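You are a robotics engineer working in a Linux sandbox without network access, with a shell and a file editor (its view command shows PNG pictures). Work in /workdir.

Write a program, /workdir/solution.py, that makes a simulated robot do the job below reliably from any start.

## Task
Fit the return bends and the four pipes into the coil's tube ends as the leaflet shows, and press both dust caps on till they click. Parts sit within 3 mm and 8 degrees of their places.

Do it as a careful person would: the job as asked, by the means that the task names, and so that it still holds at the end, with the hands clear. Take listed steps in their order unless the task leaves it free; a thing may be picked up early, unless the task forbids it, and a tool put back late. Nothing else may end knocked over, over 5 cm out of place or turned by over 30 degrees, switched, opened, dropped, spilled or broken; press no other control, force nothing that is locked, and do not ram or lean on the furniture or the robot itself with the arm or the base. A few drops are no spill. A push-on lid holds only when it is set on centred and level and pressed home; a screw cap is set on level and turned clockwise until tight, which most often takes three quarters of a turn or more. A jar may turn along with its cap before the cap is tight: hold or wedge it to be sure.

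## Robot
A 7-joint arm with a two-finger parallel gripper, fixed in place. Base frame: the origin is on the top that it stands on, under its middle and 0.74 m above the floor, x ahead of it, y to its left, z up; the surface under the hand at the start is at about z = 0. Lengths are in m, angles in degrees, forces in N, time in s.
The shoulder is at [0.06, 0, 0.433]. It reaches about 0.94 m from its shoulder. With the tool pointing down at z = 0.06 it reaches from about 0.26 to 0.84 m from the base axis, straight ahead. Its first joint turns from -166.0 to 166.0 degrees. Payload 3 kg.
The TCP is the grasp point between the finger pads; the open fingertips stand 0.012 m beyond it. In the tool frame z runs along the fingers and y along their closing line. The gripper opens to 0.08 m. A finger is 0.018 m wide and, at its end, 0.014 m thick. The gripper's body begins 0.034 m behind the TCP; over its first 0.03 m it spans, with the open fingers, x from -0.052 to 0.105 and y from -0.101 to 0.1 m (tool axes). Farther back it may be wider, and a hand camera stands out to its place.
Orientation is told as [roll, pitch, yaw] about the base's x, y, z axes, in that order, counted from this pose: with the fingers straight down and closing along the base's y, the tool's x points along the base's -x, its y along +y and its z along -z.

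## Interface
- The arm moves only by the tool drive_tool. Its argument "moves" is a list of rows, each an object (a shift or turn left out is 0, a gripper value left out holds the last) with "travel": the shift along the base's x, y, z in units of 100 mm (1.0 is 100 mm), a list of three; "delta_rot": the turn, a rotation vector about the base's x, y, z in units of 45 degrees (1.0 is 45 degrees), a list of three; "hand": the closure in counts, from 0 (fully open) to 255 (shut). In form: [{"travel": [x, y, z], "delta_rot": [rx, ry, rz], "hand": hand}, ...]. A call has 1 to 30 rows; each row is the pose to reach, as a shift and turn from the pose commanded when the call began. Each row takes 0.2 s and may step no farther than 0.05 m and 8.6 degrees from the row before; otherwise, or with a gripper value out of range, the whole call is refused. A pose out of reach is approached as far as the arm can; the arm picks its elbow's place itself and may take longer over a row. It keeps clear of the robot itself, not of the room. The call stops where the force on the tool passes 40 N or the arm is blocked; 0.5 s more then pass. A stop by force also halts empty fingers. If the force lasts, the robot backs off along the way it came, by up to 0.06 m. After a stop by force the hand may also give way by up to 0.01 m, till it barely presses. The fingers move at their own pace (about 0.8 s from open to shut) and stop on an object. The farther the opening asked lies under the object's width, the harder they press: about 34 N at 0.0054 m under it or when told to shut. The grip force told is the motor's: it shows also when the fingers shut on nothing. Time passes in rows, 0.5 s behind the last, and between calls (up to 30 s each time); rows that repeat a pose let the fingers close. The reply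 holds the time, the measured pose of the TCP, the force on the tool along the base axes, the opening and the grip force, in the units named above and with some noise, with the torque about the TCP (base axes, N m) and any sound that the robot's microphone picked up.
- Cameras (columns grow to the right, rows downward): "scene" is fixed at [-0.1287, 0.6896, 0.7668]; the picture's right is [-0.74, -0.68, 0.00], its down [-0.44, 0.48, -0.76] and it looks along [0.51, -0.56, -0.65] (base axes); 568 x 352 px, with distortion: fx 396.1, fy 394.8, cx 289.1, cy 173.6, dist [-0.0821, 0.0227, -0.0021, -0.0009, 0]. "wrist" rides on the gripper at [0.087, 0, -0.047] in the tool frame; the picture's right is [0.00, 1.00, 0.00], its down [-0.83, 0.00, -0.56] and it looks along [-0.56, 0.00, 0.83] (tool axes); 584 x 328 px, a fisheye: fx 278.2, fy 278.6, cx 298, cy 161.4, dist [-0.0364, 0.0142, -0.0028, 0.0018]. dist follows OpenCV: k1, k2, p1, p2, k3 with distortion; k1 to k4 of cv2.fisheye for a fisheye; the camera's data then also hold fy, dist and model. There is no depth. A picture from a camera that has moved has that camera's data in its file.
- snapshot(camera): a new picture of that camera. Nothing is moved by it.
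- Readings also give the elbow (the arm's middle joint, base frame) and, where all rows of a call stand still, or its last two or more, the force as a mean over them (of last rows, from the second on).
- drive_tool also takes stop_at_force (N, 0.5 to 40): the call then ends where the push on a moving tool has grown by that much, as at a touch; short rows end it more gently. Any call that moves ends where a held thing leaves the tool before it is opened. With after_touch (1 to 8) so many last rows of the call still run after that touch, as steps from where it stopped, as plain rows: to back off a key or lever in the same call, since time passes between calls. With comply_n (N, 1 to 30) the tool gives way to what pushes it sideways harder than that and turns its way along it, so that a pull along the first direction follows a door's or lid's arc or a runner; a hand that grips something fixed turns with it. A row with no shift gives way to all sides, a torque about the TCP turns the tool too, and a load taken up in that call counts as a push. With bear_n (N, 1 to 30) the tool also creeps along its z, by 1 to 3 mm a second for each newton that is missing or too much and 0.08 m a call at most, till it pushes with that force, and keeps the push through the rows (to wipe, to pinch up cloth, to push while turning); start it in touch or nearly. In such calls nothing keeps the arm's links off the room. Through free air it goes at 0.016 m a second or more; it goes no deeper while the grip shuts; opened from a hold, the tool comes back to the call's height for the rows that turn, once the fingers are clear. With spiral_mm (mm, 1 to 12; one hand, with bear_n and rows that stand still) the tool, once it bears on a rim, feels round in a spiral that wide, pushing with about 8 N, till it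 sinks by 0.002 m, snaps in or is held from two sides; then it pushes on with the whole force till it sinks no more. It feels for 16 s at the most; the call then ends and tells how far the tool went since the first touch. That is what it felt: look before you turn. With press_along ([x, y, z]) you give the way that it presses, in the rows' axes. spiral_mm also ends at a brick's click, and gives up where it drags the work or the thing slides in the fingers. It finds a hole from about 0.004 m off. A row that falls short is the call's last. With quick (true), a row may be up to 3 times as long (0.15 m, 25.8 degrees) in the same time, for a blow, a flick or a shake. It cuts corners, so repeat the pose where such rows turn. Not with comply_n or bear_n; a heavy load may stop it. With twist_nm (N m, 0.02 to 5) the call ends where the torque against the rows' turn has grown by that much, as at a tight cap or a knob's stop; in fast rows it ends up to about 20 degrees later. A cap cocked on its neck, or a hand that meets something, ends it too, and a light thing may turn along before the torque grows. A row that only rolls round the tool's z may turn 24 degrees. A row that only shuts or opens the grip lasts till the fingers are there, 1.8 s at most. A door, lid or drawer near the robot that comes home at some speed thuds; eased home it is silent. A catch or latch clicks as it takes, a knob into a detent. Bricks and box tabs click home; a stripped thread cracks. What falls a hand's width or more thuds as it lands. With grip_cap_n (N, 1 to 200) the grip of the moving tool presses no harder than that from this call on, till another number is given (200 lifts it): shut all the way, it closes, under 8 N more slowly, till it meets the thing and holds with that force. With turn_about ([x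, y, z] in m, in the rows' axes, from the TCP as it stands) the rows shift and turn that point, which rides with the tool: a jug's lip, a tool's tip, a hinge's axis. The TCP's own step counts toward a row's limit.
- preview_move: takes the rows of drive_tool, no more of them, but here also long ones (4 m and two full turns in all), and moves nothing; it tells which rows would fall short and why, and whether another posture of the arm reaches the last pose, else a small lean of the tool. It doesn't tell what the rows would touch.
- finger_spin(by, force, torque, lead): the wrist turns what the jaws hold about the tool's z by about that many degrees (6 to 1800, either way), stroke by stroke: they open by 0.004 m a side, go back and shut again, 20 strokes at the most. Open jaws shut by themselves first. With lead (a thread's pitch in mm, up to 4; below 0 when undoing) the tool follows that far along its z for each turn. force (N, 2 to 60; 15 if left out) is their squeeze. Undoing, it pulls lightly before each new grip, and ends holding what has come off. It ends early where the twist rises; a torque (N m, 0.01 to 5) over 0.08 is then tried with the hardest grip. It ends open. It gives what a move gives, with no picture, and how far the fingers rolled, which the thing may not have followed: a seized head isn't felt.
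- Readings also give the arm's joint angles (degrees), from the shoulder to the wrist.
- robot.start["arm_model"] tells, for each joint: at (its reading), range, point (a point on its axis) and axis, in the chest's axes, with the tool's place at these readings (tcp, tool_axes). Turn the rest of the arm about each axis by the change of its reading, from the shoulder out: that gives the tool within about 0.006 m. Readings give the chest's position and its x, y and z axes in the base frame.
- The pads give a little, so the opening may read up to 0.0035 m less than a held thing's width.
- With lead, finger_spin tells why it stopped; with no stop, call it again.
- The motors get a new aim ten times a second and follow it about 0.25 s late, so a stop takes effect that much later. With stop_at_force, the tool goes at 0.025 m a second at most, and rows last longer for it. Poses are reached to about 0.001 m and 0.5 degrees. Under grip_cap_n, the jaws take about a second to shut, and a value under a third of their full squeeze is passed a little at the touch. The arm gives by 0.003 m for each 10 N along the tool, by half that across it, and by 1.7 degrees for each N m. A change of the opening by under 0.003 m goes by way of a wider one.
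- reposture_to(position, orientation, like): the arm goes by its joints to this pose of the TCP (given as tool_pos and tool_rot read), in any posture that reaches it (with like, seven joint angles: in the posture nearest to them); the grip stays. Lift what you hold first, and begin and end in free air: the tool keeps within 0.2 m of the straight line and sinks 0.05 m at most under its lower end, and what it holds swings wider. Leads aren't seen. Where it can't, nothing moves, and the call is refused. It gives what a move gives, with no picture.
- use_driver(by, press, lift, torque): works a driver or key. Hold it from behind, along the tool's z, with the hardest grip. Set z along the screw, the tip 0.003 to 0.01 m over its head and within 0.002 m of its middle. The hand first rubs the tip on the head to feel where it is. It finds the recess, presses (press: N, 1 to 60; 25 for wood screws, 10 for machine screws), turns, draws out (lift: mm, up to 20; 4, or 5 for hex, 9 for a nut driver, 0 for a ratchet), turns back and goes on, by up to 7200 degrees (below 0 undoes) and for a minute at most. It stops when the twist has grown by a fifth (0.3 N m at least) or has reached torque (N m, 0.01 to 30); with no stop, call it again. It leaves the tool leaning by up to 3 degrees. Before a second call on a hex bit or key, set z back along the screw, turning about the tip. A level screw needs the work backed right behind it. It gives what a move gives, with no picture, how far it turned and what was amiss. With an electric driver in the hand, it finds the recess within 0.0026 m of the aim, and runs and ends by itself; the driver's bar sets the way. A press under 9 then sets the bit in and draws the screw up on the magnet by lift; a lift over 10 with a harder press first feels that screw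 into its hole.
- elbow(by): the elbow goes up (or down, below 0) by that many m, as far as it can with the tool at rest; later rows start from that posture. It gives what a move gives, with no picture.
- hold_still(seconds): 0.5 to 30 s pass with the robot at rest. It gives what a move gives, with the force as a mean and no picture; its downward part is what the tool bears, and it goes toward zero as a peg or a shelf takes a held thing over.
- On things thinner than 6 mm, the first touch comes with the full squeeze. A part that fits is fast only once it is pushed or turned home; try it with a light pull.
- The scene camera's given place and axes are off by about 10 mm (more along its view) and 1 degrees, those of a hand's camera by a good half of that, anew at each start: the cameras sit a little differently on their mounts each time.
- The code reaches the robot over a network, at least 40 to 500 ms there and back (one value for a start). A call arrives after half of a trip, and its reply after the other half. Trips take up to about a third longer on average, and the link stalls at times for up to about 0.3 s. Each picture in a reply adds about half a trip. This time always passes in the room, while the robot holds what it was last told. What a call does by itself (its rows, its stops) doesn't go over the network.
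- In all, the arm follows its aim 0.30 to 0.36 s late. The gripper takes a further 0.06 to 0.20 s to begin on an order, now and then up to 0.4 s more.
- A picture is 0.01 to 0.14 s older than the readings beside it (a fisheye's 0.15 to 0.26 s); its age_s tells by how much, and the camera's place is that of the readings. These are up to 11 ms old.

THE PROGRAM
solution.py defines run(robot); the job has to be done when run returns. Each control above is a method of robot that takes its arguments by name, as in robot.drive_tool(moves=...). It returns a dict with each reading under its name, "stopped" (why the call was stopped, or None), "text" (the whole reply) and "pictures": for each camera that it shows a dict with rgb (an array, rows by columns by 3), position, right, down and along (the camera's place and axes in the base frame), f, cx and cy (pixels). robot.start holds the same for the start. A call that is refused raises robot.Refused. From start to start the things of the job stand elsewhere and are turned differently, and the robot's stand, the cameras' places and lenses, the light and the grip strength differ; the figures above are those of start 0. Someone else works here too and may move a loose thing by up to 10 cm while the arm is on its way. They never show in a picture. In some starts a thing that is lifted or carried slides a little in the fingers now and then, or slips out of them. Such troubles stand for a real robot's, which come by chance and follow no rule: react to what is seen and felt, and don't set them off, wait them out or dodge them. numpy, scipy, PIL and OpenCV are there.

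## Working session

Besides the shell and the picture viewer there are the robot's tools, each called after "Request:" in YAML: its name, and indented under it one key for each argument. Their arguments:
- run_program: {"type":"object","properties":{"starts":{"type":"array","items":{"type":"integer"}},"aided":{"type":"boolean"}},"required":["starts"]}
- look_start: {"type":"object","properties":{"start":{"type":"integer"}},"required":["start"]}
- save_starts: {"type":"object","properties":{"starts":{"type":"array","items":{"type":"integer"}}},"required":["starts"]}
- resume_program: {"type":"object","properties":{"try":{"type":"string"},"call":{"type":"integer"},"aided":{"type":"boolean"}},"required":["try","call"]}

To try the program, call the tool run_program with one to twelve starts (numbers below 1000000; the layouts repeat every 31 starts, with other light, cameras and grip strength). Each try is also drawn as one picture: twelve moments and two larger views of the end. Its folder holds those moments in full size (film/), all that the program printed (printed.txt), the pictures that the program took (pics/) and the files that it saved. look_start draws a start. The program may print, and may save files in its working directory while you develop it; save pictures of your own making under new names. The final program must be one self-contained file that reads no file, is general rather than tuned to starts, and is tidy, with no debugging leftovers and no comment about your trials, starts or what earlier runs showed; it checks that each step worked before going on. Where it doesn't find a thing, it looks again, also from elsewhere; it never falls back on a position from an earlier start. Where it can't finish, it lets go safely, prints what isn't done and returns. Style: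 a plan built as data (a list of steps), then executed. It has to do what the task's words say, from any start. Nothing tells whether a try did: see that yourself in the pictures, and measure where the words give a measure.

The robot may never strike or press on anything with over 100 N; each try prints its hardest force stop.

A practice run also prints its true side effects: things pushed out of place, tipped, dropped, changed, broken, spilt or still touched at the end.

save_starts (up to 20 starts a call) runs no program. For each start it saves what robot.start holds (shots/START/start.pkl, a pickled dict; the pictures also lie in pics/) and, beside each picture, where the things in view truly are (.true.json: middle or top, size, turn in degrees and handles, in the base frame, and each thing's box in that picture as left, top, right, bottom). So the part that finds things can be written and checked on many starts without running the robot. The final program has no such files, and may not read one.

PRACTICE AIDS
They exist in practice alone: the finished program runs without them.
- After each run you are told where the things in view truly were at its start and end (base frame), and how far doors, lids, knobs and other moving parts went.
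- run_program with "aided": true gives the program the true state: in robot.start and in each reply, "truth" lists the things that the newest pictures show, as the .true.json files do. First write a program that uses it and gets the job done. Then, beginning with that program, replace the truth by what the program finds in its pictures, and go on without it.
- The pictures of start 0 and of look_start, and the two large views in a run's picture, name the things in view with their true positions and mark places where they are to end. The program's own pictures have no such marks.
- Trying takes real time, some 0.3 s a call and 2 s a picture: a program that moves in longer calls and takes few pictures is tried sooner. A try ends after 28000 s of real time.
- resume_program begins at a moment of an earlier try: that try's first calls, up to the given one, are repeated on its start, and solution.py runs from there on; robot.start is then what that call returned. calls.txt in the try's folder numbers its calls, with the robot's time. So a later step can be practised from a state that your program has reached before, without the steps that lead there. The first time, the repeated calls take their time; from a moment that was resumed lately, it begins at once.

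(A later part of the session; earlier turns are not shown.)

```bash
cd /workdir; cat src/a_geom.py src/b_model.py src/c_kin.py
```

```text
"""Pipes a coil: ten return bends, four pipes and two dust caps, in the leaflet's order."""
from contextlib import suppress
from dataclasses import dataclass, field, replace
from itertools import product

import cv2
import numpy as np
from scipy import ndimage
from scipy.sparse.csgraph import dijkstra
from scipy.spatial.transform import Rotation

# ---------------------------------------------------------------- poses

X, Y, Z = np.eye(3)
DOWN = np.diag([-1.0, 1.0, -1.0])


def dot(a, b):
    return np.einsum("...i,...i", a, b)


def length(v):
    return np.sqrt(dot(v, v))


def unit(v):
    return v / (length(v)[..., None] + 1e-12)


def turn(axis, degrees):
    return Rotation.from_rotvec(np.multiply.outer(np.radians(degrees), axis)).as_matrix()


def pose(position=(0, 0, 0), axes=np.eye(3)):
    """A 4x4 pose, or a stack of them."""
    position, axes = np.asarray(position, float), np.asarray(axes, float)
    T = np.zeros(np.broadcast_shapes(position.shape[:-1], axes.shape[:-2]) + (4, 4))
    T[..., :3, :3], T[..., :3, 3], T[..., 3, 3] = axes, position, 1
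    return T


def inv(T):
    return np.linalg.inv(T)


def apply(T, points):
    points = np.asarray(points, float)
    if points.ndim == 1:
        return T[..., :3, :3] @ points + T[..., :3, 3]
    return points @ np.swapaxes(T[..., :3, :3], -1, -2) + T[..., None, :3, 3]


def shifted(T, shift):
    return pose(shift) @ T


def nudged(T, change):
    """T moved in its own axes by a shift and a rotation vector."""
    return T @ pose(change[..., :3], Rotation.from_rotvec(change[..., 3:]).as_matrix())


def rotvec(A, B):
    """The turn from pose A to pose B about the base axes, in degrees."""
    return Rotation.from_matrix(B[..., :3, :3] @ np.swapaxes(A[..., :3, :3], -1, -2)).as_rotvec(degrees=True)


def apart(A, B):
    return length(A[..., :3, 3] - B[..., :3, 3]), length(rotvec(A, B))


def between(A, B, shares):
    shares = np.asarray(shares, float)[:, None]
    spin = Rotation.from_rotvec(shares * rotvec(A, B), degrees=True).as_matrix()
    return pose(A[:3, 3] + shares * (B[:3, 3] - A[:3, 3]), spin @ A[:3, :3])


def angle(a, b):
    return np.degrees(np.arccos(np.clip(dot(unit(a), unit(b)), -1, 1)))


def heading(v):
    return np.degrees(np.arctan2(v[..., 1], v[..., 0]))


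def grid(*axes):
    return np.stack(np.meshgrid(*axes, indexing="ij"), -1).reshape(-1, len(axes))


def shortfall(value, least, ample):
    """0 where the value is ample, rising to 1 at the least allowed, and infinite below that."""
    return np.where(value >= least, np.clip((ample - value) / (ample - least), 0, 1) ** 2, np.inf)


# ---------------------------------------------------------------- the coil and its parts
# The bench frame lies on the bench under the coil's middle: x towards the cards, y to the left.

PITCH, ROW_SPACING = 0.03175, 0.0275
RIM_Z, SEAT_Z, CAP_SEAT_Z = 0.0736, 0.062, 0.116
FRONT, BACK = -0.5, 0.5
RACK_Z, STAND_FOOT_Z = 0.012, 0.006
CARD_SLOPE, CARD_TOP, WALL_X = 1.96, 0.27, 0.4
PAD_Z = 0.003  # the middle of the finger pads, along the tool's z


def both_sides(low, high):
    return [(low, high), ((low[0], -high[1], low[2]), (high[0], -low[1], high[2]))]


BRACKETS = both_sides((-0.031, 0.203, 0), (0.031, 0.217, 0.03))
STANDS = both_sides((0.03, 0.362, 0), (0.12, 0.398, 0.016))
FIXTURES = ([((-0.051, -0.227, 0), (0.051, 0.227, 0.008)), ((-0.03, -0.203, 0), (0.03, 0.203, 0.056))]
            + BRACKETS + STANDS + both_sides((-0.04, 0.263, 0), (0.16, 0.325, RACK_Z)))


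def tube(row, column, z=RIM_Z):
    return np.array([row * ROW_SPACING, (column - 5.5 - row / 2) * PITCH, z])


def ring(radius, z, flats=0):
    a = np.radians(np.arange(0, 360, 15))
    if flats:
        radius = radius / np.cos(a % (2 * np.pi / flats) - np.pi / flats)
    return np.c_[radius * np.cos(a), radius * np.sin(a), np.full(len(a), z)] / 1000


def loft(rings):
    """Convex pieces between successive rings."""
    return np.array([np.r_[a, b] for a, b in zip(rings, rings[1:]) if np.abs(a.mean(0) - b.mean(0)).max() > 1e-5])


def lathe(*profile):
    return loft([ring(*point) for point in profile])


def arch(degrees):
    return pose(0.022 * Z, turn(Y, -degrees)) @ pose(PITCH / 2 * X)


@dataclass(eq=False)
class Grasp:
    tool: np.ndarray  # the tool's pose in the part's frame
    width: float
    cost: float = 0.0
    contact: tuple = (0, 0, PAD_Z)  # where the pads bear, in the tool frame
    spare: float = 1.0  # by how much the fingers may open beyond the width
    aligns: bool = False  # the closing fingers turn the part into line
    inserts: bool = True  # it holds the part truly enough for fitting
    force: float = 200  # the most that the fingers may press; from sloping sides a hard grip squeezes the part out


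def grasps(spot, yaws, tilts, depths, width, cost=0.0, across=0.0, **traits):
    """Grasps that close across a spot, lean about their closing line and hold it at some depth of the pads."""
    return [Grasp(pose(spot, turn(Z, yaw) @ turn(Y, tilt) @ DOWN) @ inv(pose(contact)), width,
                  cost + min(abs(tilt), 60) / 45 + ((contact[2] - PAD_Z) / 0.006) ** 2, contact, **traits)
            for yaw in yaws for tilt in tilts for contact in [(across * np.sign(tilt), 0, depth) for depth in depths]]


def either_way(*angles):
    return [*angles, *np.negative(angles)]


def pinches():
    """Grasps round the outside of a lying bend, from a leg's end to the arch."""
    flat = pose(axes=turn(X, -90))
    return [replace(grasp, tool=flat @ grasp.tool)
            for side in (1, -1)
            for yaw, x, z, width in ((60, 0.0015, 0.0165, 0.052), (45, 0.0032, 0.0187, 0.053),
                                     (30, 0.0055, 0.0205, 0.052), (0, 0.007, 0.022, 0.044))
            for grasp in grasps((side * x, -z, 0), (-side * yaw, 180 - side * yaw), range(-45, 46, 15),
                                [0.008, 0.0105], width, 2.0, inserts=False)]


@dataclass(eq=False)
class Kind:
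    name: str
    count: int
    pieces: np.ndarray  # its shape as convex pieces, the foot at the origin
    balls: np.ndarray  # its shape as balls: x, y, z, radius
    symmetry: int  # a turn about its z by this many degrees changes nothing
    rests: list  # its stable poses on a level top, from upright to the most awkward
    grasps: list

    @property
    def middle(self):
        return np.average(self.balls[:, :3], 0, self.balls[:, 3] ** 2)


TUBES = np.array([tube(row, column) for row in (FRONT, BACK) for column in range(12)])
TUBE_END = lathe((6.05, -17.5), (6.4, -12), (6.5, -3.6), (8.7, -0.3), (8.7, 0))
LEG = lathe((6, 0), (6, 11), (6, 22))
BEND = Kind(
    "return bend", 10,
    np.r_[LEG + PITCH / 2 * X, LEG - PITCH / 2 * X, loft([apply(arch(a), ring(6, 0)) for a in range(0, 181, 15)])],
    np.array([(side * PITCH / 2, 0, z, 0.006) for side in (1, -1) for z in (0.005, 0.011, 0.017)]
             + [(*arch(a)[:3, 3], 0.006) for a in np.linspace(0, 180, 9)]),
    180, [pose(), pose((0, 0.022, 0.006), turn(X, 90))],
    grasps((0, 0, 0.0235), (90, 270), range(-40, 41, 10), [PAD_Z, 0.007], 0.0438)
    + grasps((0, 0, 0.021), (90, 270), range(-80, 81, 5), [0.008, 0.0105], 0.0438)
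    + grasps((0, 0, 0.021), (90, 270), either_way(40, 45, 50, 55, 60), [0.0085], 0.0438, across=0.0055)
    + grasps((0, 0, 0.016), (90, 270), either_way(90, 105, 120), [0.008, 0.0105], 0.0438, inserts=False)
    + grasps((0, 0, 0.028), (90, 270), (-20, 0, 20), [0.0105], 0.0412, 3.0, inserts=False, force=8)
    + grasps((0, 0, 0.032), (90, 270), (-20, 0, 20), [0.0105], 0.04, 5.0, inserts=False, force=8)
    + grasps((0, 0, 0.0375), (0, 180), range(-45, 46, 15), [PAD_Z, 0.007], 0.012, 0.9, aligns=True)
    + [grasp for side in (1, -1) for grasp in
       grasps((side * 0.015, 0, 0.031), (0, 180), range(-30, 31, 15), [0.005], 0.012, 2.0)
       + grasps((side * 0.009, 0, 0.035), (0, 180), (-35, 0, 35), [0.008], 0.012, 2.0, aligns=True, inserts=False)
       + grasps((side * PITCH / 2, 0, 0.011), (90, 270), either_way(60, 75, 90, 105, 120), [0.008, 0.0105], 0.012, 2.0,
                spare=0.007, inserts=False)]
    + pinches())


def shank_grasps(pipe_length):
    """Grasps for a lying pipe: across its shank, or by its two ends."""
    flat = pose(axes=turn(X, -90))
    return (grasps((0, 0, 0.031), (90, 270), either_way(65, 75, 90, 105), [0.0095], 0.012, 1.0, aligns=True)
            + grasps((0, 0, 0.031), (90, 270), either_way(40, 45, 50, 55), [0.0085], 0.012, 1.0, across=0.0055)
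            + [grasp for z in (0.005, 0.018) for grasp in
               grasps((0, 0, z), (90, 270), either_way(65, 90, 115), [0.0095], 0.012, 2.0, aligns=True, inserts=False)]
            + [replace(grasp, tool=flat @ grasp.tool) for grasp in
               grasps((0, -pipe_length / 2, 0), (0, 180), range(-40, 41, 20), [0.008], pipe_length, 2.0,
                      inserts=False)])


OUTLET = Kind(
    "outlet pipe", 2,
    lathe((6, 0), (6, 15), (6, 30), (6, 45), (8, 45, 6), (8, 53, 6), (7.5, 53), (7.5, 65), (6, 67)),
    np.array([(0, 0, z, 0.006 if z < 0.047 else 0.0075) for z in np.linspace(0.005, 0.061, 10)]),
    60, [pose(), pose((0, 0.035, 0.006), turn(X, 87.5))],
    grasps((0, 0, 0.049), range(0, 360, 60), range(-45, 46, 15), [PAD_Z], 0.016)
    + grasps((0, 0, 0.06), range(0, 360, 60), either_way(35, 45, 55), [0.007], 0.016, 1.0)
    + grasps((0, 0, 0.062), range(30, 360, 60), either_way(35, 45, 55), [0.008], 0.015, 2.0)
    + grasps((0, 0, 0.055), (90, 270), either_way(65, 90, 115), [0.0095], 0.017, 2.0, aligns=True, inserts=False)
    + shank_grasps(0.067))
INLET = Kind(
    "thin inlet pipe", 2,
    lathe((6, 0), (6, 13), (6, 26), (6, 40), (2.3, 50), (2.3, 62), (2.3, 73), (1.3, 76)),
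    np.array([(0, 0, z, 0.006) for z in np.linspace(0.005, 0.039, 7)]
             + [(0, 0, z, 0.0025) for z in np.linspace(0.048, 0.074, 6)]),
    30, [pose(), pose((0, 0.03, 0.006), turn(X, 90))],
    grasps((0, 0, 0.04), range(0, 360, 30), (-15, 0, 15), [0.004], 0.012)
    + grasps((0, 0, 0.036), range(0, 360, 30), either_way(30, 45, 55), [PAD_Z, 0.008], 0.012)
    + grasps((0, 0, 0.062), (90, 270), either_way(65, 90, 115), [0.008], 0.0046, 3.0, aligns=True, inserts=False)
    + shank_grasps(0.076))
CAP = Kind(
    "dust cap", 2, lathe((10.6, 0), (10.6, 15.6)),
    np.array([(*point, 0.005) for z in (4.5, 11.1) for point in ring(6, z)[::3]]),
    30, [pose(), pose((0, 0.008, 0.0106), turn(X, 90)), pose(0.0156 * Z, turn(X, 180))],
    grasps((0, 0, 0.012), range(0, 360, 30), range(-45, 46, 15), [PAD_Z, 0.006], 0.021)
    + grasps((0, 0, 0.0135), range(0, 360, 30), range(-45, 46, 15), [0.009], 0.021, 2.0, inserts=False)
    + grasps((0, 0, 0.009), (90, 270), either_way(45, 55, 65, 75, 90), [0.0075], 0.021, 0.5)
    + grasps((0, 0, 0.006), range(0, 360, 30), either_way(135, 155, 175), [0.008], 0.021, across=0.002, inserts=False))
KINDS = [BEND, OUTLET, INLET, CAP]
STAND_HOLES = [(kind, (x, y, STAND_FOOT_Z)) for kind, x in ((INLET, 0.05), (OUTLET, 0.1)) for y in (-0.38, 0.38)]


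@dataclass(eq=False)
class Place:
    name: str
    kind: Kind
    pose: np.ndarray  # in the bench frame


def bend_place(name, one, other):
    a, b = tube(*one, SEAT_Z), tube(*other, SEAT_Z)
    return Place(name, BEND, pose((a + b) / 2, turn(Z, heading(b - a))))


ENDS = (("right", 0), ("left", 11))
ROW_PAIRS = list(enumerate((1, 3, 7, 9), 1))
TUBE_PLACES = (
    [bend_place(f"bend across the rows {n}", (FRONT, column), (BACK, column)) for n, column in ((1, 5), (2, 6))]
    + [bend_place(f"back-row bend {n}", (BACK, column), (BACK, column + 1)) for n, column in ROW_PAIRS]
    + [bend_place(f"front-row bend {n}", (FRONT, column), (FRONT, column + 1)) for n, column in ROW_PAIRS]
    + [Place(f"{end} outlet pipe", OUTLET, pose(tube(BACK, column, SEAT_Z))) for end, column in ENDS]
    + [Place(f"{end} inlet pipe", INLET, pose(tube(FRONT, column, SEAT_Z))) for end, column in ENDS])
CAP_PLACES = [Place(f"{end} dust cap", CAP, pose(tube(BACK, column, CAP_SEAT_Z))) for end, column in ENDS]
PLACES = TUBE_PLACES + CAP_PLACES


@dataclass(eq=False)
class Part:
    kind: Kind
    pose: np.ndarray  # in the base frame
    place: Place = None  # where it has been fitted

    @property
    def middle(self):
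        return apply(self.pose, self.kind.middle)

    @property
    def pieces(self):
        return apply(self.pose, self.kind.pieces)

    @property
    def spine(self):
        return apply(self.pose, self.kind.balls[:, :3])

    @property
    def in_stand(self):
        return self.kind in (OUTLET, INLET) and self.pose[2, 2] > 0.9 and self.pose[2, 3] < 0.02


# ---------------------------------------------------------------- the arm's geometry

SHOULDER = np.array([0.06, 0.0, 0.433])
UPPER_ARM, FOREARM, ELBOW_CRANK, WRIST_CRANK, WRIST_TO_TCP = 0.316, 0.384, 0.0825, 0.088, 0.207
LINKS = [pose(a * X, turn(X, alpha)) @ pose(d * Z)
         for a, d, alpha in [(0, 0, 0), (0, 0, -90), (0, UPPER_ARM, 90), (ELBOW_CRANK, 0, 90),
                             (-ELBOW_CRANK, FOREARM, -90), (0, 0, 90), (WRIST_CRANK, 0, 90)]]
# A link's angle is SIGN * the joint's reading + ZERO.
SIGN = np.array([1, 1, 1, -1, 1, -1, 1])
ZERO = np.array([0, 0, 0, 0, 0, 180, 180])
LOW, HIGH = np.array([(-164, 164), (-99, 99), (-164, 164), (6, 174), (-164, 164), (-33, 179), (-209, 119)], float).T
# Balls that fill the forearm, the wrist and the hand: (link, x, y, z, radius).
BALLS = np.array(
    [(3, 0, 0, z, 0.06) for z in (-0.05, 0.05)] + [(3, -0.0825, 0.08, 0, 0.06)]
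    + [(4, 0, 0, -0.23, 0.06), (4, 0, 0.05, -0.17, 0.045), (4, 0, 0.075, -0.12, 0.035),
       (4, 0, 0.085, -0.07, 0.035), (4, 0, 0.08, 0, 0.05), (4, 0, 0.035, 0, 0.05)]
    + [(5, 0, 0, 0, 0.05), (5, 0.045, 0, 0, 0.05), (5, 0.088, 0.038, 0, 0.047)]
    + [(6, 0, 0, z, 0.046) for z in (0, 0.035, 0.075)] + [(6, 0, -0.062, 0.085, 0.028), (6, 0, 0.07, 0.095, 0.02)]
    + [(6, 0, y, z, 0.025) for y in np.linspace(-0.08, 0.08, 7) for z in (0.125, 0.153)]
    + [(6, 0.09, 0, 0.148, 0.022), (6, 0.06, 0, 0.13, 0.014), (6, -0.038, 0, 0.14, 0.022)])
PEDESTAL = ((-0.2, -0.14, 0.07), (0.15, 0.21, 0.1))
# The robot's foot, trunk and camera pole: (one end, other end, radius).
TRUNK = [((0.06, 0, 0.11), (0.06, 0, 0.16), 0.078), ((0.06, 0, 0.16), (0.06, 0, 0.433), 0.062),
         ((0.0, 0, 0.13), (-0.02, 0, 0.13), 0.085), ((-0.16, 0.16, 0), (-0.16, 0.16, 1.5), 0.028)]
# The limbs that later links may run into: (link, one end, other end, radius, the first of those later links).
LIMBS = [(1, (0, 0, -0.07), (0, 0, 0.07), 0.062, 4), (0, (0, 0, -0.13), (0, -0.06, 0), 0.062, 4),
         (1, (0, 0, 0.06), (0, -0.15, 0), 0.062, 5), (2, (0, 0, -0.2), (0, 0, -0.06), 0.06, 5),
         (4, (0, 0, -0.3), (0, 0, -0.22), 0.06, 6), (4, (0, 0.05, -0.18), (0, 0.085, -0.08), 0.032, 6)]


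def link_poses(q):
    spin = np.radians(SIGN * q + ZERO)[:, :, None]
    cos, sin, T, poses = np.cos(spin), np.sin(spin), np.tile(pose(SHOULDER), (len(q), 1, 1)), []
    for k, link in enumerate(LINKS):
        T = (T.reshape(-1, 4) @ link).reshape(-1, 4, 4)
        x, y = T[:, :, 0].copy(), T[:, :, 1].copy()
        T[:, :, 0], T[:, :, 1] = x * cos[:, k] + y * sin[:, k], y * cos[:, k] - x * sin[:, k]
        poses.append(T)
    return poses


def tool_pose(q):
    return link_poses(np.atleast_2d(q))[-1] @ pose(WRIST_TO_TCP * Z)


def postures(T, swings):
    """The four joint sets (NaN where there is none) that reach T, for each swing of the wrist round the tool."""
    a, d3, d5 = ELBOW_CRANK, UPPER_ARM, FOREARM
    t7 = np.radians(swings - heading(-apply(inv(T), SHOULDER)))[:, None]
    x6 = T[..., :3, 0] * np.cos(t7) - T[..., :3, 1] * np.sin(t7)
    y6 = np.broadcast_to(-T[..., :3, 2], x6.shape)
    z6 = np.cross(x6, y6)
    reach = T[..., :3, 3] + WRIST_TO_TCP * y6 - WRIST_CRANK * x6 - SHOULDER
    along, across = d3 * d5 - a * a, a * (d3 + d5)
    rx, ry = dot(reach, x6), dot(reach, y6)
    with np.errstate(invalid="ignore"):
        cosine = (dot(reach, reach) - 2 * a * a - d3 ** 2 - d5 ** 2) / (2 * np.hypot(along, across))
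        t4 = -np.arctan2(across, along) - np.arccos(cosine)
        c4, s4 = np.cos(t4)[:, None], np.sin(t4)[:, None]
        vx, vy = a * c4 + d3 * s4 - a, d5 - a * s4 + d3 * c4
        spread = np.arccos(vy[:, 0] / np.hypot(rx, ry))
    found = []
    for t6 in (np.arctan2(rx, ry) + spread, np.arctan2(rx, ry) - spread):
        y4 = x6 * np.sin(t6)[:, None] + y6 * np.cos(t6)[:, None]
        x4 = (reach - vy * y4) / vx
        z4 = np.cross(x4, y4)
        t5 = np.arctan2(dot(z6, x4), dot(z6, z4))
        x3, z3 = x4 * c4 - y4 * s4, x4 * s4 + y4 * c4
        t1, t2 = np.arctan2(z3[:, 1], z3[:, 0]), np.arccos(np.clip(z3[:, 2], -1, 1))
        t3 = np.arctan2(-z4[:, 2], -x3[:, 2])
        found += [np.c_[t1, t2, t3, t4, t5, t6, t7], np.c_[t1 + np.pi, -t2, t3 + np.pi, t4, t5, t6, t7]]
    middle = (LOW + HIGH) / 2
    return ((np.degrees(np.stack(found, 1)) - ZERO) * SIGN - middle + 180) % 360 - 180 + middle


def follow(q, T):
    """The postures that q become when the tool moves a short way to T with the least joint motion."""
    for _ in range(4):
        links = np.stack(link_poses(q), 1)
        tool = links[:, -1] @ pose(WRIST_TO_TCP * Z)
        axes = links[:, :, :3, 2] * SIGN[:, None]
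        rates = np.concatenate([np.cross(axes, tool[:, None, :3, 3] - links[:, :, :3, 3]), axes], 2)
        spin = np.cross(tool[:, :3, :3], T[None, :3, :3], axis=1).sum(2) / 2
        error = np.c_[T[:3, 3] - tool[:, :3, 3], spin][:, :, None]
        q = q + np.degrees(rates @ np.linalg.solve(rates.swapaxes(1, 2) @ rates + 1e-5 * np.eye(6), error))[:, :, 0]
    return q, np.abs(error).max((1, 2)) < 0.002


def box_distance(points, low, high):
    outside = np.maximum(np.subtract(low, points), points - np.asarray(high))
    return length(np.maximum(outside, 0))


def rod_distance(points, a, b):
    way, offset = np.subtract(b, a), points - np.asarray(a)
    return length(offset - np.clip(dot(offset, way) / dot(way, way), 0, 1)[..., None] * way)


def base_distance(points):
    """How far points of the hand are from where the robot stops them short of its pedestal and its trunk."""
    return np.min([box_distance(points, *PEDESTAL) - 0.003]
                  + [rod_distance(points, a, b) - r - 0.008 for a, b, r in TRUNK[:2]], 0)


def arm_balls(q):
    """Where the balls are in the postures q, and their least distance from the rest of the robot."""
    links = link_poses(q)
    balls = np.concatenate([apply(links[k], BALLS[BALLS[:, 0] == k, 1:4]) for k in range(3, 7)], 1)
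    gaps = [box_distance(balls, *PEDESTAL)] + [rod_distance(balls, a, b) - r for a, b, r in TRUNK]
    gaps = [gap + 0.012 * (BALLS[:, 3] > 0.1) for gap in gaps]  # the hand's balls bulge out of it
    for link, a, b, r, first in LIMBS:
        gap = rod_distance(balls, apply(links[link], a)[:, None], apply(links[link], b)[:, None]) - r
        gaps.append(np.where(BALLS[:, 0] >= first, gap, 1))
    return balls, (np.min(gaps, 0) - BALLS[:, 4]).min(1)


def joint_room(q):
    return np.minimum(q - LOW, HIGH - q).min(-1)


def shell(low, high, spacing):
    """Points all over a box's faces, except for the one that looks towards the wrist."""
    counts = np.ceil(np.subtract(high, low) / spacing).astype(int) + 1
    points = grid(*map(np.linspace, low, high, counts))
    return points[(points == low)[:, :2].any(1) | (points == high).any(1)]


# The hand in the tool frame. FINGER is the left one, shut.
WIDEST = 0.08
CAMERA_MOUNT = pose((0.087, 0, -0.047), turn(Y, -34.2) @ turn(Z, 90))
FINGER = shell((-0.009, 0, -0.036), (0.009, 0.014, 0.012), 0.0036)
FINGER[:, 0] *= np.interp(FINGER[:, 2], (-0.024, -0.005), (1.17, 1))
FINGER[:, 1] *= np.interp(FINGER[:, 2], (-0.024, -0.005), (1.85, 1))
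BODY = np.r_[shell((-0.02, -0.101, -0.1), (0.02, 0.101, -0.036), (0.007, 0.007, 0.011)),
             shell((-0.053, -0.017, -0.08), (-0.02, 0.017, -0.042), (0.007, 0.007, 0.013)),
             apply(CAMERA_MOUNT, shell((-0.015, -0.015, -0.03), (0.015, 0.015, 0.001), 0.008)),
             apply(pose((0.02, 0, -0.095), turn(Y, -24)), shell((0, -0.008, -0.008), (0.075, 0.008, 0.008), 0.011)),
             shell((-0.028, -0.088, -0.145), (0.028, -0.04, -0.1), 0.016),
             shell((-0.008, 0.04, -0.125), (0.008, 0.1, -0.1), 0.016),
             np.concatenate([ring(46, z) for z in range(-170, -99, 14)])]


def finger_points(gap):
    left = FINGER + np.multiply.outer(gap, Y / 2)[..., None, :]
    return np.concatenate([left, left * (1, -1, 1)], -2)


def bite(balls, radii):
    """The gap at which the pads meet balls that are given in the tool frame, and the slope of the worse contact."""
    slope = box_distance(balls[..., ::2], (-0.009, -0.036), (0.009, 0.012)) / radii
    bulge = np.where(slope < 1, radii * np.abs(1 - slope ** 2) ** 0.5, -1)
    ends = np.array([bulge + balls[..., 1], bulge - balls[..., 1]])
    return np.maximum(ends.max(-1).sum(0), 0), np.where(ends == ends.max(-1, keepdims=True), slope, 0).max((0, -1))


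def hand_boxes(gap):
    boxes = [((-0.022, -0.103, -0.1), (0.022, 0.103, -0.033))]
    for thick, start, end in ((0.0155, -0.007, 0.0125), (0.022, -0.016, -0.005), (0.028, -0.036, -0.013)):
        boxes += both_sides((-0.0105, gap / 2 + 0.001, start), (0.0105, gap / 2 + thick, end))
    return boxes


def load_points(gap, held=None):
    """Points of the fingers and of the part that they hold."""
    return np.r_[finger_points(gap)[::5], held.pieces.reshape(-1, 3)[::5] if held else np.zeros((0, 3))]
```

```bash
cd /workdir; cat src/d_room.py src/f_arm.py
```

```text
# ---------------------------------------------------------------- room to move

MAP_CORNER, MAP_SIZE = np.array([-0.55, -0.8]), (1000, 1600)  # maps of the bench have 1 mm cells
MARGINS = np.array([0, 1, 2, 3, 5, 8, 13, 20])  # mm
RAISED = [(-5, 0, 120, 0, 65), (-35, 0, 148, 0, 55)]  # joints 2 to 6 with the hand high above the bench
TALL_THINGS = [((-0.03, -0.2, 0), (0.03, 0.2, 0.108))] + both_sides((WALL_X - 0.08, 0.6, 0), (WALL_X, 0.9, 2))
LEAD = 0.028  # the last, slow stretch of the hand's way to a part or a place
SWINGS = np.r_[-180:-14:7.5, -10, -6, -3, -1, 0, 1, 3, 6, 10, 15:180:7.5]


def corners(low, high):
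    return grid(*zip(low, high))


def stepping_stones(start, goal, spread, rng, count=120):
    """Random postures that may lie on a route: just above its ends, and higher up between them."""
    lifted = [follow(q[None], shifted(tool_pose(q)[0], lift * (Z + rng.normal(0, 0.4, 3))))[0][0]
              for q in (start, goal) for lift in np.linspace(0.03, 0.1, 6)]
    nodes = start + rng.choice([0, 0, 0.25, 0.5, 0.75, 1, 1], (count, 1)) * (goal - start)
    raised = np.c_[heading(tool_pose(nodes)[:, :3, 3] - SHOULDER), rng.choice(RAISED, count), nodes[:, 6]]
    shares = rng.uniform(0.1, 1, (count, 1)) * (np.arange(7) < rng.choice([4, 7, 7], (count, 1)))
    nodes = nodes + shares * (raised - nodes) + rng.normal(0, spread, (count, 7))
    return np.clip(np.r_[lifted, nodes], LOW + 3, HIGH - 3)


@dataclass(eq=False)
class Bench:
    frame: np.ndarray
    card_foot: np.ndarray = field(default_factory=lambda: np.full(MAP_SIZE[1], 0.15))  # x for each map column
    bare: np.ndarray = field(default_factory=lambda: np.zeros((0, 3)))  # points well inside the bench top

    def local(self, points):
        return apply(inv(self.frame), points)

    def cells(self, points):
        local = self.local(points)
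        rows, columns = [np.clip(np.rint((local[..., k] - MAP_CORNER[k]) * 1000).astype(int), 0, MAP_SIZE[k] - 1)
                         for k in (0, 1)]
        return rows, columns, local[..., 2]

    def heights(self, solids):
        """A map of the heights, in 0.1 mm, of the cards, the fixtures and further convex solids."""
        x, y = [MAP_CORNER[k] + np.arange(MAP_SIZE[k], dtype=np.float32) / 1000 for k in (0, 1)]
        cards = (np.clip((x[:, None] - self.card_foot) * CARD_SLOPE, 0, CARD_TOP) * 1e4).astype(np.int16)
        cards[(x[:, None] > WALL_X) | ((x[:, None] > WALL_X - 0.08) & (np.abs(y) > 0.6))] = 15000
        solids = ([corners(*box) for box in FIXTURES] + [TUBE_END[-1] + end for end in TUBES]
                  + [self.local(solid) for solid in solids])
        tops = np.zeros(MAP_SIZE, np.int16)
        for solid in sorted(solids, key=lambda s: s[:, 2].max()):
            hull = cv2.convexHull(np.int32((solid[:, :2] - MAP_CORNER)[:, ::-1] * 16000))
            cv2.fillConvexPoly(tops, hull, int(solid[:, 2].max() * 1e4), shift=4)
        return np.maximum(tops, cards)


class Room:
    """Clearances of the hand and the arm among the fixtures and the given parts."""

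    def __init__(self, bench, parts):
        self.bench = bench
        self.heights = bench.heights([piece for part in parts for piece in part.pieces])
        grown, layers = np.where(self.heights > 0, self.heights, np.int16(-1000)), []
        for mm in range(MARGINS[-1] + 1):
            if mm in MARGINS:
                layers.append(grown + np.int16(10 * mm))
            grown = cv2.dilate(grown, cv2.getStructuringElement((cv2.MORPH_CROSS, cv2.MORPH_RECT)[mm % 2], (3, 3)))
        self.layers = layers
        pipes = [bench.local(part.pieces).reshape(-1, 3) for part in parts if part.kind is not BEND]
        self.tall = TALL_THINGS + [(points.min(0), points.max(0)) for points in pipes]

    def height(self, points):
        return self.heights[self.bench.cells(points)[:2]] / 1e4

    def clearance(self, points):
        """For each set of points: its distance from the things on the bench (negative: it hits), and its height."""
        rows, columns, z = self.bench.cells(points)
        gaps = np.full(len(points), MARGINS[-1] / 1000)
        sets, lowest = np.broadcast_to(np.arange(len(points))[:, None], z.shape), z.min(1)
        for layer, mm in zip(self.layers[::-1], [*MARGINS[-2::-1], -1]):
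            within = z * 1e4 < layer[rows, columns]
            rows, columns, z, sets = rows[within], columns[within], z[within], sets[within]
            gaps[sets] = mm / 1000
        near = base_distance(points[:, ::40]).min(1) < 0.1
        gaps[near] = np.minimum(gaps[near], base_distance(points[near]).min(1))
        return gaps, lowest

    def crowding(self, points, margins):
        """For each set of points: how many come within each of the margins (mm) of something, all told."""
        rows, columns, z = self.bench.cells(points)
        gaps = 1000 * np.minimum(base_distance(points), z)
        return sum(((z * 1e4 < self.layers[list(MARGINS).index(mm)][rows, columns]) | (gaps < mm)).sum(1) ** 0.5
                   for mm in margins)

    def body_cost(self, tools):
        gap, height = self.clearance(apply(tools, BODY))
        return 2.5 * shortfall(np.minimum(gap, height), 0.003, 0.016)

    def finger_cost(self, tools, gaps, widths):
        """How tight it is for fingers that come with these gaps and shut to these widths."""
        gap, height = self.clearance(apply(tools, finger_points(gaps)))
        shut = np.minimum(*self.clearance(apply(tools, finger_points(widths))))
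        return 2.5 * shortfall(gap, 0, 0.004) + 0.5 * shortfall(height, 0.0005, 0.002) + np.where(shut < 0, np.inf, 0)

    def hand_gap(self, tools, load):
        return np.minimum(*self.clearance(apply(tools, np.r_[BODY, load])))

    def arm_gaps(self, q):
        """The arm's distance from the robot itself, and that of its forearm and wrist from the room."""
        balls, own = arm_balls(q)
        arm = BALLS[:, 0] < 6
        p = self.bench.local(balls[:, arm])
        card = ((self.bench.card_foot.min() - p[..., 0]) * CARD_SLOPE + p[..., 2]) / np.hypot(CARD_SLOPE, 1)
        gaps = [p[..., 2] - 0.03, WALL_X - p[..., 0], np.maximum(card, p[..., 2] - CARD_TOP)]
        return own, (np.min(gaps + [box_distance(p, *box) for box in self.tall], 0) - BALLS[arm, 4]).min(1)

    def strain(self, q):
        """How awkward each posture is."""
        own, room = self.arm_gaps(q)
        elbow_room = np.minimum(2.5 * (HIGH[3] - q[:, 3]), (q[:, 3] - 30) / 2)
        other_room = np.delete(np.minimum(q - LOW, HIGH - q), 3, 1).min(1)
        return (3 * shortfall(np.minimum(elbow_room, other_room), 2, 16) + 5 * shortfall(own, 0.012, 0.06)
                + 3 * shortfall(room, 0.01, 0.05) + 0.6 * (q[:, 2] / 90) ** 2
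                + 0.5 * (q[:, 4] / 90) ** 2 + (np.abs(q[:, 4]) > 100))

    def ways_out(self, tool, load, plumb):
        """Runs of shifts that take the hand from a pose into free air, each with how much tighter it gets."""
        up, lifts = unit(Z - tool[2, 1] * tool[:3, 1]), np.arange(0, 0.2, LEAD / 2)
        upright = np.minimum(lifts, LEAD * plumb)
        for way in turn(tool[:3, 1], np.array([0, -15, 15, -30, 30, -45, 45, -60, 60])) @ up:
            shifts = np.outer(upright, Z) + np.outer(lifts - upright, way)
            tools = shifted(tool, shifts)
            body, carried = [np.minimum(*self.clearance(apply(tools, points))) for points in (BODY, load)]
            costs = np.maximum.accumulate(2.5 * shortfall(body, 0.002, 0.016)
                                          + np.where((carried < 0) & (lifts > 0.02), np.inf, 0))
            merit = np.minimum(body, carried) - 0.06 * lifts - (shifts[:, 2] < 0.055) - np.isinf(costs)
            if merit.max() > 0:
                yield costs[merit.argmax()] - costs[0], shifts[:merit.argmax() + 1]

    def approach(self, tool, way_out, near):
        """The strain of the best move to a pose along a way, and the posture in which that move begins."""
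        q = postures(tool, SWINGS).reshape(-1, 7)
        q = q[joint_room(q) > 0.8]
        cost = np.zeros(len(q))
        for shift in [*way_out[:-1:2], way_out[-1]]:
            if not len(q):
                return np.inf, None
            higher, reached = follow(q, shifted(tool, shift)) if shift.any() else (q, True)
            cost = np.maximum(cost, self.strain(higher) + shortfall(-np.abs(higher - q).max(1), -30, -10))
            keep = reached & np.isfinite(cost)
            q, cost = higher[keep], cost[keep]
        if not len(q):
            return np.inf, None
        cost = cost + np.abs(q - near).max(1) / 500
        return cost.min(), q[cost.argmin()]

    def route(self, start, goal, load, rng, direct):
        """Postures through which straight joint moves lead from start to goal, or None."""
        def gaps(q):
            return np.c_[(*self.arm_gaps(q), self.hand_gap(shifted(tool_pose(q), -0.01 * Z), load))]

        ample = np.array([0.045, 0.03, 0.02])
        ends = np.array([start, goal])
        at_ends = gaps(ends) - 0.002
        floor = min(tool_pose(ends)[:, 2, 3].min() - 0.015, 0.18)

        def free(q, leeway):
            """Whether the gaps are ample; within some degrees of the ends they may be as tight as they are there."""
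            away = np.abs(q[:, None] - ends).max(2)[:, :, None]
            needed = np.minimum(at_ends, ample * (1 - leeway / 40)) + np.maximum(away - leeway, 0) * 0.0006
            return (gaps(q) >= np.minimum(needed.min(1), ample)).all(1) & (tool_pose(q)[:, 2, 3] > floor)

        def passable(a, b, leeway):
            return free(np.linspace(a, b, int(np.abs((b - a) / (2, 2, 2, 2, 4, 4, 6)).max()) + 2), leeway).all()

        if direct and passable(start, goal, 4):
            return [goal]
        for spread, leeway in ((0, 4), (8, 10), (20, 25), (45, 25)):
            nodes = stepping_stones(start, goal, spread, rng)
            nodes = np.r_[ends, nodes[free(nodes, leeway) & (nodes[:, 3] > 40)][:60]]
            lengths = length(nodes[:, None] - nodes) + 40
            lengths[0, 1] = lengths[1, 0] = 0
            checked = set()
            for _ in range(250):
                onward, path = dijkstra(lengths, indices=1, return_predecessors=True)[1], [0]
                while onward[path[-1]] >= 0:
                    path.append(onward[path[-1]])
                if path[-1] != 1:
                    break
                for a, b in zip(path, path[1:]):
                    if (a, b) not in checked and not passable(nodes[a], nodes[b], leeway):
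                        lengths[a, b] = lengths[b, a] = 0
                        break
                    checked.add((a, b))
                else:
                    return list(nodes[path[1:]])
        return None

    def viewpoints(self, targets, distance, load, rng, tries=1500):
        """Easy postures in which the wrist camera looks at one of the targets from about that far."""
        cameras = (turn(Z, rng.uniform(0, 360, tries)) @ turn(X, 180 - 50 * np.sqrt(rng.uniform(0, 1, tries)))
                   @ turn(Z, rng.uniform(0, 360, tries)))
        eyes = rng.choice(targets, tries) - cameras[:, :, 2] * distance * rng.uniform(0.85, 1.2, (tries, 1))
        q = postures(pose(eyes, cameras @ turn(X, -6)) @ inv(CAMERA_MOUNT), rng.normal(0, 25, tries)).reshape(-1, 7)
        q = q[joint_room(q) > 4]
        q = q[(self.strain(q) < 0.3) & (angle(tool_pose(q)[:, :3, 2], -Z) < 50)][:300]
        return q[self.hand_gap(shifted(tool_pose(q), -0.03 * Z), load) >= 0.02]


# ---------------------------------------------------------------- moving


class Setback(Exception):
    """Something did not go as planned, but may be tried again after a look round a point."""

    def __init__(self, what, around=None, radius=0.12):
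        super().__init__(what)
        self.around, self.radius = around, radius


class Arm:
    """The robot's controls in absolute poses."""

    def __init__(self, robot):
        self.robot, self.sounds = robot, []
        self.note(robot.start)
        self.aim = self.tool

    def note(self, reply):
        spin = Rotation.from_euler("xyz", reply["tool_rot"], degrees=True).as_matrix()
        self.tool, self.q = pose(reply["tool_pos"], spin @ DOWN), np.array(reply["joint angles"])
        self.gap, self.squeeze, self.support = reply["finger_gap"], reply["grasp_force"], reply["contact_force"][2]
        if reply.get("heard"):
            self.sounds.append(str(reply["heard"]))

    @property
    def holding(self):
        return self.squeeze > 4 and self.gap > 0.001

    @property
    def clicked(self):
        return any(word in sound for sound in self.sounds for word in ("snap", "click"))

    def above(self, goal):
        return self.tool[2, 3] - goal[2, 3]

    def arrive(self, reply, aim):
        """Notes a move's reply. Tells whether the move ran to its end."""
        self.note(reply)
        whole = not reply["stopped"] and "out of reach" not in reply["text"]
        self.aim = aim if whole else self.tool
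        return whole

    def rows(self, poses):
        return [{"travel": (10 * (T[:3, 3] - self.aim[:3, 3])).tolist(),
                 "delta_rot": (rotvec(self.aim, T) / 45).tolist()} for T in poses]

    def path(self, goals, step=0.015):
        poses = [self.aim]
        for goal in goals:
            shift, spin = apart(poses[-1], goal)
            count = min(int(max(shift / step, spin / 6)) + 1, 29 // len(goals))
            poses += list(between(poses[-1], goal, np.arange(1, count + 1) / count))
        return poses[1:]

    def reaches(self, *goals):
        return "would fall short" not in self.robot.preview_move(moves=self.rows(self.path(goals)))

    def line(self, *goals, step=0.015, rest=0, **options):
        """Goes in straight lines through the goals. Tells whether it got to the last."""
        moves = self.rows(self.path(goals, step) + rest * [goals[-1]])
        return self.arrive(self.robot.drive_tool(moves=moves, **options), goals[-1])

    def withdraw(self, *goals):
        """Goes out through the goals, and once more for the last if something has cut that short."""
        if not self.line(*goals, stop_at_force=15):
            self.line(goals[-1], stop_at_force=15)

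    def ease_to(self, goal, offset):
        """Moves gently to a pose by way of an offset from it, making up any shortfall. Tells if it got there."""
        aim = shifted(goal, offset)
        for target, step in ((aim, 0.015), (goal, 0.003)):
            if not self.line(aim, step=step, rest=1, stop_at_force=6):
                return False
            for _ in range(2):
                if np.greater(apart(self.tool, target), (0.0006, 0.6)).any():
                    self.line(target @ inv(self.tool) @ self.aim, rest=1, stop_at_force=8)
            aim = shifted(self.aim, -offset)
        return apart(self.tool, goal)[0] < 0.003

    def lower(self, depth, force):
        """Goes down by about that much, or as far as it takes till the tool bears on something."""
        for stretch, step in [(depth, 0.002)] + [(0.002, 0.001)] * 5:
            whole = self.line(shifted(self.aim, -stretch * Z), step=step, rest=1, stop_at_force=force)
            if not whole or self.support > force / 2:
                return

    def feel_in(self, force):
        """Presses down, feeling round in a spiral for the hole."""
        reply = self.robot.drive_tool(moves=[{}] * 4, bear_n=force, spiral_mm=5, press_along=[0, 0, -1])
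        self.note(reply)
        self.aim = self.tool

    def swing(self, q, halvings=3):
        """Goes by the joints to a posture, in shorter pieces where the robot refuses that."""
        goal = tool_pose(q)[0]
        angles = Rotation.from_matrix(goal[:3, :3] @ DOWN).as_euler("xyz", degrees=True)
        try:
            reply = self.robot.reposture_to(position=goal[:3, 3].tolist(), orientation=angles.tolist(), like=q.tolist())
        except self.robot.Refused:
            if np.less(apart(self.tool, goal), (0.03, 15)).all() and np.abs(q - self.q).max() < 25:
                return self.line(goal, stop_at_force=10)
            return halvings > 0 and all(self.swing(piece, halvings - 1) for piece in ((self.q + q) / 2, q))
        return self.arrive(reply, goal)

    def grip(self, gap, at=None, **options):
        at, counts = self.aim if at is None else at, int(round(255 * (1 - np.clip(gap / WIDEST, 0, 1))))
        move = {} if at is self.aim else self.rows([at])[0]
        self.arrive(self.robot.drive_tool(moves=[{**move, "hand": counts}] * 2, **options), at)

    def wait(self, seconds=0.5):
        self.note(self.robot.hold_still(seconds=seconds))

    def picture(self):
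        return self.robot.snapshot(camera="wrist")["pictures"]["wrist"]


def hops(start, goal):
    """A straight joint move, cut up until the tool stays near a straight line in each piece."""
    path = tool_pose(np.linspace(start, goal, 13))[:, :3, 3]
    sag = min(path[0, 2], path[-1, 2]) - path[:, 2].min()
    if sag < 0.03 and length(path - np.linspace(path[0], path[-1], 13)).max() < 0.13:
        return [goal]
    return hops(start, (start + goal) / 2) + hops((start + goal) / 2, goal)
```

```bash
cd /workdir; cat src/h_plan.py
```

```text
# ---------------------------------------------------------------- choosing grasps

SPARES = np.array([0.018, 0.012, 0.007, 0.004])  # by how much the fingers open beyond a part's width
RESTING_AREA = ((-0.22, -0.52, -1), (0.2, 0.52, 1))  # in the bench frame
HEMMED_IN, DOUBTFUL = 7.0, 13.0  # the costs from which a pick counts as hard, and as likely to fail
SHOVE, SHOVE_COST = 0.04, 25.0
TOUCHES = grasps((0, 0, 0), range(0, 360, 10), range(-48, 49, 12), [0.012], 0.0, across=0.009)
SPARE_TUBES = [bend_place("spare", (FRONT, column), (BACK, column)).pose for _, column in ENDS]


@dataclass(eq=False)
class Stop:
    """A pose in which the tool takes or leaves a part, reached in straight lines from a posture in free air."""
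    tool: np.ndarray
    spot: np.ndarray  # the pose there of the part that it holds, if any
    gap: float
    cost: float
    plumb: bool = False  # the last stretch has to be vertical
    hover: np.ndarray = None

    @property
    def lead(self):
        """From where, counted from the tool's pose, the last stretch begins."""
        return LEAD * (Z if self.plumb else unit(tool_pose(self.hover)[0, :3, 3] - self.tool[:3, 3]))


@dataclass(eq=False)
class Transfer:
    grasp: Grasp = None
    stops: tuple = ()
    surcharge: float = np.inf
    goal: np.ndarray = None

    @property
    def cost(self):
        return self.surcharge + sum(stop.cost for stop in self.stops)


class Planner:
    """Finds ways to handle one part while the others stay where they are."""

    def __init__(self, bench, kind, others, near, failures, rng):
        self.room, self.kind, self.stops = Room(bench, others), kind, {}
        self.near, self.failures, self.rng = near, failures, rng

    def stop(self, spot, grasp, width, plumb, slack=0.0):
        """The stop for a grasp of the part at a spot. The fingers may be held up short of it by the slack."""
        tool = spot @ grasp.tool
        key = (*np.round(tool[:3].ravel(), 4), width, plumb, slack)
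        if key not in self.stops:
            spares = SPARES[SPARES <= min(grasp.spare, WIDEST + 1e-6 - width)]
            costs = self.room.body_cost(tool[None]) if tool[2, 2] < -0.15 and abs(tool[2, 1]) < 0.5 else [np.inf]
            if np.isfinite(costs[0]):
                costs = (costs + self.room.finger_cost(shifted(tool, slack * Z), width + spares, [width])
                         + shortfall(spares, 0.004, 0.018))
            self.stops[key] = Stop(tool, spot, width + spares[np.argmin(costs)], min(costs), plumb)
        return self.stops[key]

    def picks(self, start):
        upright = start[2, 2] > 0.9
        in_hole = upright and (self.kind in (OUTLET, INLET) or start[2, 3] > 0.05)
        for grasp in self.kind.grasps:
            for twist in [0, *either_way(20, 35, 48)] if grasp.aligns and upright and not in_hole else [0]:
                width = grasp.width + PITCH * abs(np.sin(np.radians(twist)))
                stop = self.stop(start @ pose(axes=turn(Z, twist)) if twist else start, grasp, width, in_hole)
                if np.isfinite(stop.cost):
                    yield Transfer(grasp, (stop,), grasp.cost + abs(twist) / 12)

    def tight_picks(self, start):
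        """Picks for a hemmed-in part: each grasp is worked, by small random changes, into the room that there is.

        It may lean, move to the pads' corners and come askew to the part."""
        pool = [grasp for grasp in self.kind.grasps if (start @ grasp.tool)[2, 2] < -0.5]
        pool = pool * (400 // max(len(pool), 1))
        contacts = np.array([grasp.tool @ pose(grasp.contact) for grasp in pool])
        widths, base = np.array([(grasp.width, grasp.cost) for grasp in pool]).T
        askew = np.array([(0.35, 0.8) if grasp.aligns else (0.25, 0.25) for grasp in pool])

        def varied(k, x):
            lean, across, depth, roll, twist, spare = x.T
            none = np.zeros(len(x))
            pads = pose(np.c_[0.0065 * across, none, -0.007 - 0.0035 * depth])
            leaning = nudged(contacts[k], np.c_[none, none, none, none, 0.25 * lean, none])
            tools = start @ nudged(leaning, np.c_[none, none, none, askew[k, 0] * roll, none, askew[k, 1] * twist])
            costs = base[k] + 1 + across ** 2 + (depth + 1) ** 2 / 2 + 2 * roll ** 2 + 2 * twist ** 2
            return leaning @ pads, tools @ pads, np.minimum(widths[k] + 0.017 + 0.013 * spare, WIDEST), costs

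        def contact(k, tools, gaps):
            """The play between the open fingers and the part, how poorly the pads bite, and how near their edges."""
            balls, radii = apply(inv(tools) @ start, self.kind.balls[:, :3]), self.kind.balls[:, 3]
            span, slope = bite(balls, radii)
            brink = np.max([bite(balls + error * X, radii)[1] for error in either_way(0.003)], 0)
            balls[..., 1] = np.abs(balls[..., 1]) - gaps[:, None] / 2
            play = (box_distance(balls, (-0.009, 0, -0.04), (0.009, 0.014, 0.012)) - radii).min(1)
            return play, np.maximum(2 * slope, (widths[k] - span) / 0.005), brink

        def trouble(k, x):
            _, tools, gaps, costs = varied(k, x)
            play, poor, brink = contact(k, tools, gaps)
            costs += 10 * np.clip(1 - play / 0.0035, 0, 9) ** 2 + 6 * np.minimum(poor, 2) ** 3 + 8 * brink ** 2
            crowding = (self.room.crowding(apply(tools, BODY), (0, 3, 3, 5, 8))
                        + self.room.crowding(apply(tools, finger_points(gaps)), (0, 1, 1, 2, 3))
                        + self.room.crowding(apply(tools, finger_points(widths[k])), (0, 0, 1)))
            return costs + crowding

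        k, x = np.arange(len(pool)), self.rng.uniform(-0.7, 0.7, (len(pool), 6))
        least = trouble(k, x)
        for step in np.geomspace(0.6, 0.08, 90):
            changed = np.clip(x + self.rng.normal(0, step, x.shape), -1, 1)
            found = trouble(k, changed)
            x, least = np.where((found < least)[:, None], changed, x), np.minimum(found, least)
            keep = np.argsort(least)[:max(int(0.96 * len(k)), 60)]
            k, x, least = k[keep], x[keep], least[keep]
        holds, tools, gaps, costs = varied(k, x)
        play, poor, brink = contact(k, tools, gaps)
        tightness = (self.room.body_cost(tools) + self.room.finger_cost(tools, gaps, widths[k])
                     + shortfall(play, 0.0015, 0.005) + 3 * shortfall(-poor, -1.1, -0.4) + 2 * brink ** 2)
        for n in np.flatnonzero(np.isfinite(tightness)):
            stop = Stop(tools[n], start, gaps[n], tightness[n])
            yield Transfer(replace(pool[k[n]], tool=holds[n], inserts=False), (stop,), costs[n])

    def any_picks(self, start):
        picks = list(self.picks(start))
        for limit in (HEMMED_IN, 15, 25, 25):
            if self.cheapest(picks).cost > limit:
                picks += self.tight_picks(start)
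        return picks

    def puts(self, pick, goal):
        """A pick's continuations to a goal. A part that is to lie may be let go leaning."""
        grasp, lying = pick.grasp, goal[2, 2] < 0.9
        for yaw in range(0, 360, self.kind.symmetry):
            level = goal @ pose(axes=turn(Z, yaw))
            for lean in (0, -25, 25) if lying else (0,):
                spot = pose(level[:3, 3], turn(goal[:3, 0], lean) @ level[:3, :3]) if lean else level
                if lying:
                    lowest = min(apply(spot, self.kind.pieces)[..., 2].min(),
                                 apply(spot @ grasp.tool, finger_points(grasp.width))[:, 2].min() - 0.002)
                    spot = shifted(spot, (self.room.bench.frame[2, 3] - lowest) * Z)
                stop = self.stop(spot, grasp, grasp.width, True, slack=0.0 if pick.stops else 0.002)
                if np.isfinite(stop.cost):
                    turned = sum(apart(first.tool, stop.tool)[1] for first in pick.stops)
                    yield Transfer(grasp, (*pick.stops, stop), pick.surcharge + turned / 400 + abs(lean) / 15, goal)

    def work_out(self, stop):
        """Finds the line and the posture by which the arm best gets to a stop."""
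        held = None if stop.spot is None else Part(self.kind, inv(stop.tool) @ stop.spot)
        load, least = load_points(stop.gap, held), np.inf
        for tried, (tightness, way) in enumerate(self.room.ways_out(stop.tool, load, stop.plumb)):
            strain, hover = self.room.approach(stop.tool, way, self.near)
            if strain + tightness < least:
                least, stop.hover = strain + tightness, hover
            if least < 1 + tried:
                break
        stop.cost += least + 4 * sum(np.less(apart(stop.tool, tool), (0.012, 14)).all() for tool in self.failures)

    def cheapest(self, transfers):
        """The best of the transfers; the arm's postures are worked out only for those that can still win."""
        best = Transfer()
        for transfer in sorted(transfers, key=lambda transfer: transfer.cost):
            for stop in transfer.stops:
                if stop.hover is None and transfer.cost + 0.3 < best.cost:
                    self.work_out(stop)
            if transfer.cost < best.cost and all(stop.hover is not None for stop in transfer.stops):
                best = transfer
        return best

    def transfer(self, picks, goal):
        """The best way from one of the picks to a goal."""
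        on_bench = goal[2, 3] < 0.05
        return self.cheapest(put for pick in picks if pick.grasp.inserts or on_bench for put in self.puts(pick, goal))

    def cramp(self, spots):
        """How hemmed in and how awkward to reach each of the spots on the bench is."""
        around = spots[:, None] + np.concatenate([ring(mm, 0) for mm in (0, 10, 20, 30, 40, 55, 70, 90, 110, 130)])
        rise = np.clip(self.room.height(around) - 0.002, 0, 0.03)
        crowding = (rise / (length(around - spots[:, None]) + 0.005) ** 2).mean(1)
        return 3 * crowding + 20 * (length((spots - SHOULDER)[:, :2]) - 0.48) ** 2

    def free_spot(self, near):
        spots = self.room.bench.bare[::23]
        spots = spots[box_distance(self.room.bench.local(spots), *RESTING_AREA) == 0]
        return spots[np.argmin(self.cramp(spots) + 0.5 * length(spots - near))]

    def touches(self, start, count=20000):
        """Stops with the shut fingertips close beside a part or on top of it, each with the way that it presses."""
        spine, radii = apply(start, self.kind.balls[:, :3]), self.kind.balls[:, 3]
        spots = self.rng.choice(spine, count) + self.rng.uniform(-1, 1, (count, 3)) * (0.022, 0.022, 0.004)
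        tools = pose(spots) @ self.rng.choice([touch.tool for touch in TOUCHES], count)
        balls = apply(inv(tools), spine)
        offsets = balls - np.clip(balls, (-0.009, -0.014, -0.04), (0.009, 0.014, 0.012))
        play = length(offsets) - radii
        normals = dot(tools[:, :3, :3], unit(offsets[np.arange(count), play.argmin(1)])[:, None])
        close = np.abs(play.min(1) - 0.0025 + 0.004 * normals[:, 2] ** 4) < 0.0008
        tools, normals, shut = tools[close], normals[close], np.zeros(close.sum())
        costs = self.room.body_cost(tools) + self.room.finger_cost(tools, shut, shut) + angle(tools[:, :3, 2], -Z) / 30
        reached = np.any([joint_room(postures(tools, shut + swing)) > 5 for swing in (-60, 0, 60, 180)], (0, 2))
        return [(Stop(tools[n], None, 0.0, costs[n]), normals[n]) for n in np.flatnonzero(reached & np.isfinite(costs))]

    def shove(self, start):
        """The best way to push a part towards the open with the fingertips. Its goal is a pose of the tool."""
        spine, shares, touches = apply(start, self.kind.balls[:, :3]), np.linspace(0, 1, 12), self.touches(start)
        middle, play = spine.mean(0), min(self.room.clearance(spine[None])[0][0], 0.003)
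        ways = turn(Z, np.arange(0, 360, 7.5)) @ X
        ways = [way for way in ways[np.argsort(self.cramp(middle + SHOVE * ways))[:30]]
                if self.room.clearance(spine + np.outer(shares, SHOVE * way)[:, None])[0].min() >= play]
        for least, way in product((0.55, 0.17), ways):
            aside, options = np.cross(way, Z), []
            for stop, normal in touches:
                purchase = normal @ (way - 0.2 * Z) - 0.3 * abs(normal @ aside)
                cost = 8 * (1 - purchase) + 200 * abs((stop.tool[:3, 3] - middle) @ aside)
                if purchase > least:
                    options.append(Transfer(None, (stop,), cost, shifted(stop.tool, SHOVE * way)))
            for _ in range(8):
                best = self.cheapest(options)
                for stop in best.stops:
                    path = [between(best.goal, end, shares) for end in (stop.tool, tool_pose(stop.hover)[0])]
                    if self.room.hand_gap(np.concatenate(path), finger_points(0.0)).min() >= 0.001:
                        return replace(best, surcharge=SHOVE_COST)
                    options.remove(best)
        return Transfer()

    def detour(self, picks, near, goal):
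        """The best way from one of the picks to a resting place from which the part can get on to its goal."""
        frame, symmetry = self.room.bench.frame, self.kind.symmetry
        spot = pose(self.free_spot(near), frame[:3, :3])
        standing = [spot @ pose(axes=turn(Z, yaw)) for yaw in range(0, symmetry, 45)]
        standing += [frame @ shifted(T, 0.005 * Z) for T in SPARE_TUBES if self.kind is BEND
                     and self.room.height(apply(frame @ T, BEND.balls[:, :3])).max() < RIM_Z + 0.002]
        onward = [(T, min(self.transfer(self.picks(T), goal).cost, 25) + 20 * T[2, 3]) for T in standing]

        def best_by(picks, rests):
            options = [(self.transfer(picks, T), cost) for T, cost in rests]
            return min((replace(first, surcharge=first.surcharge + cost) for first, cost in options),
                       key=lambda transfer: transfer.cost, default=Transfer())

        best, lying = best_by(picks, onward), []
        for yaw in range(0, 360, 45) if picks and best.cost > 15 else ():
            T = spot @ pose(axes=turn(Z, yaw)) @ self.kind.rests[1]
            again = list(self.picks(T))
            lying.append((T, 3 + min(self.transfer(again, goal).cost, best_by(again, onward).cost, 50)))
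        return min(best, best_by(picks, lying), key=lambda transfer: transfer.cost)
```

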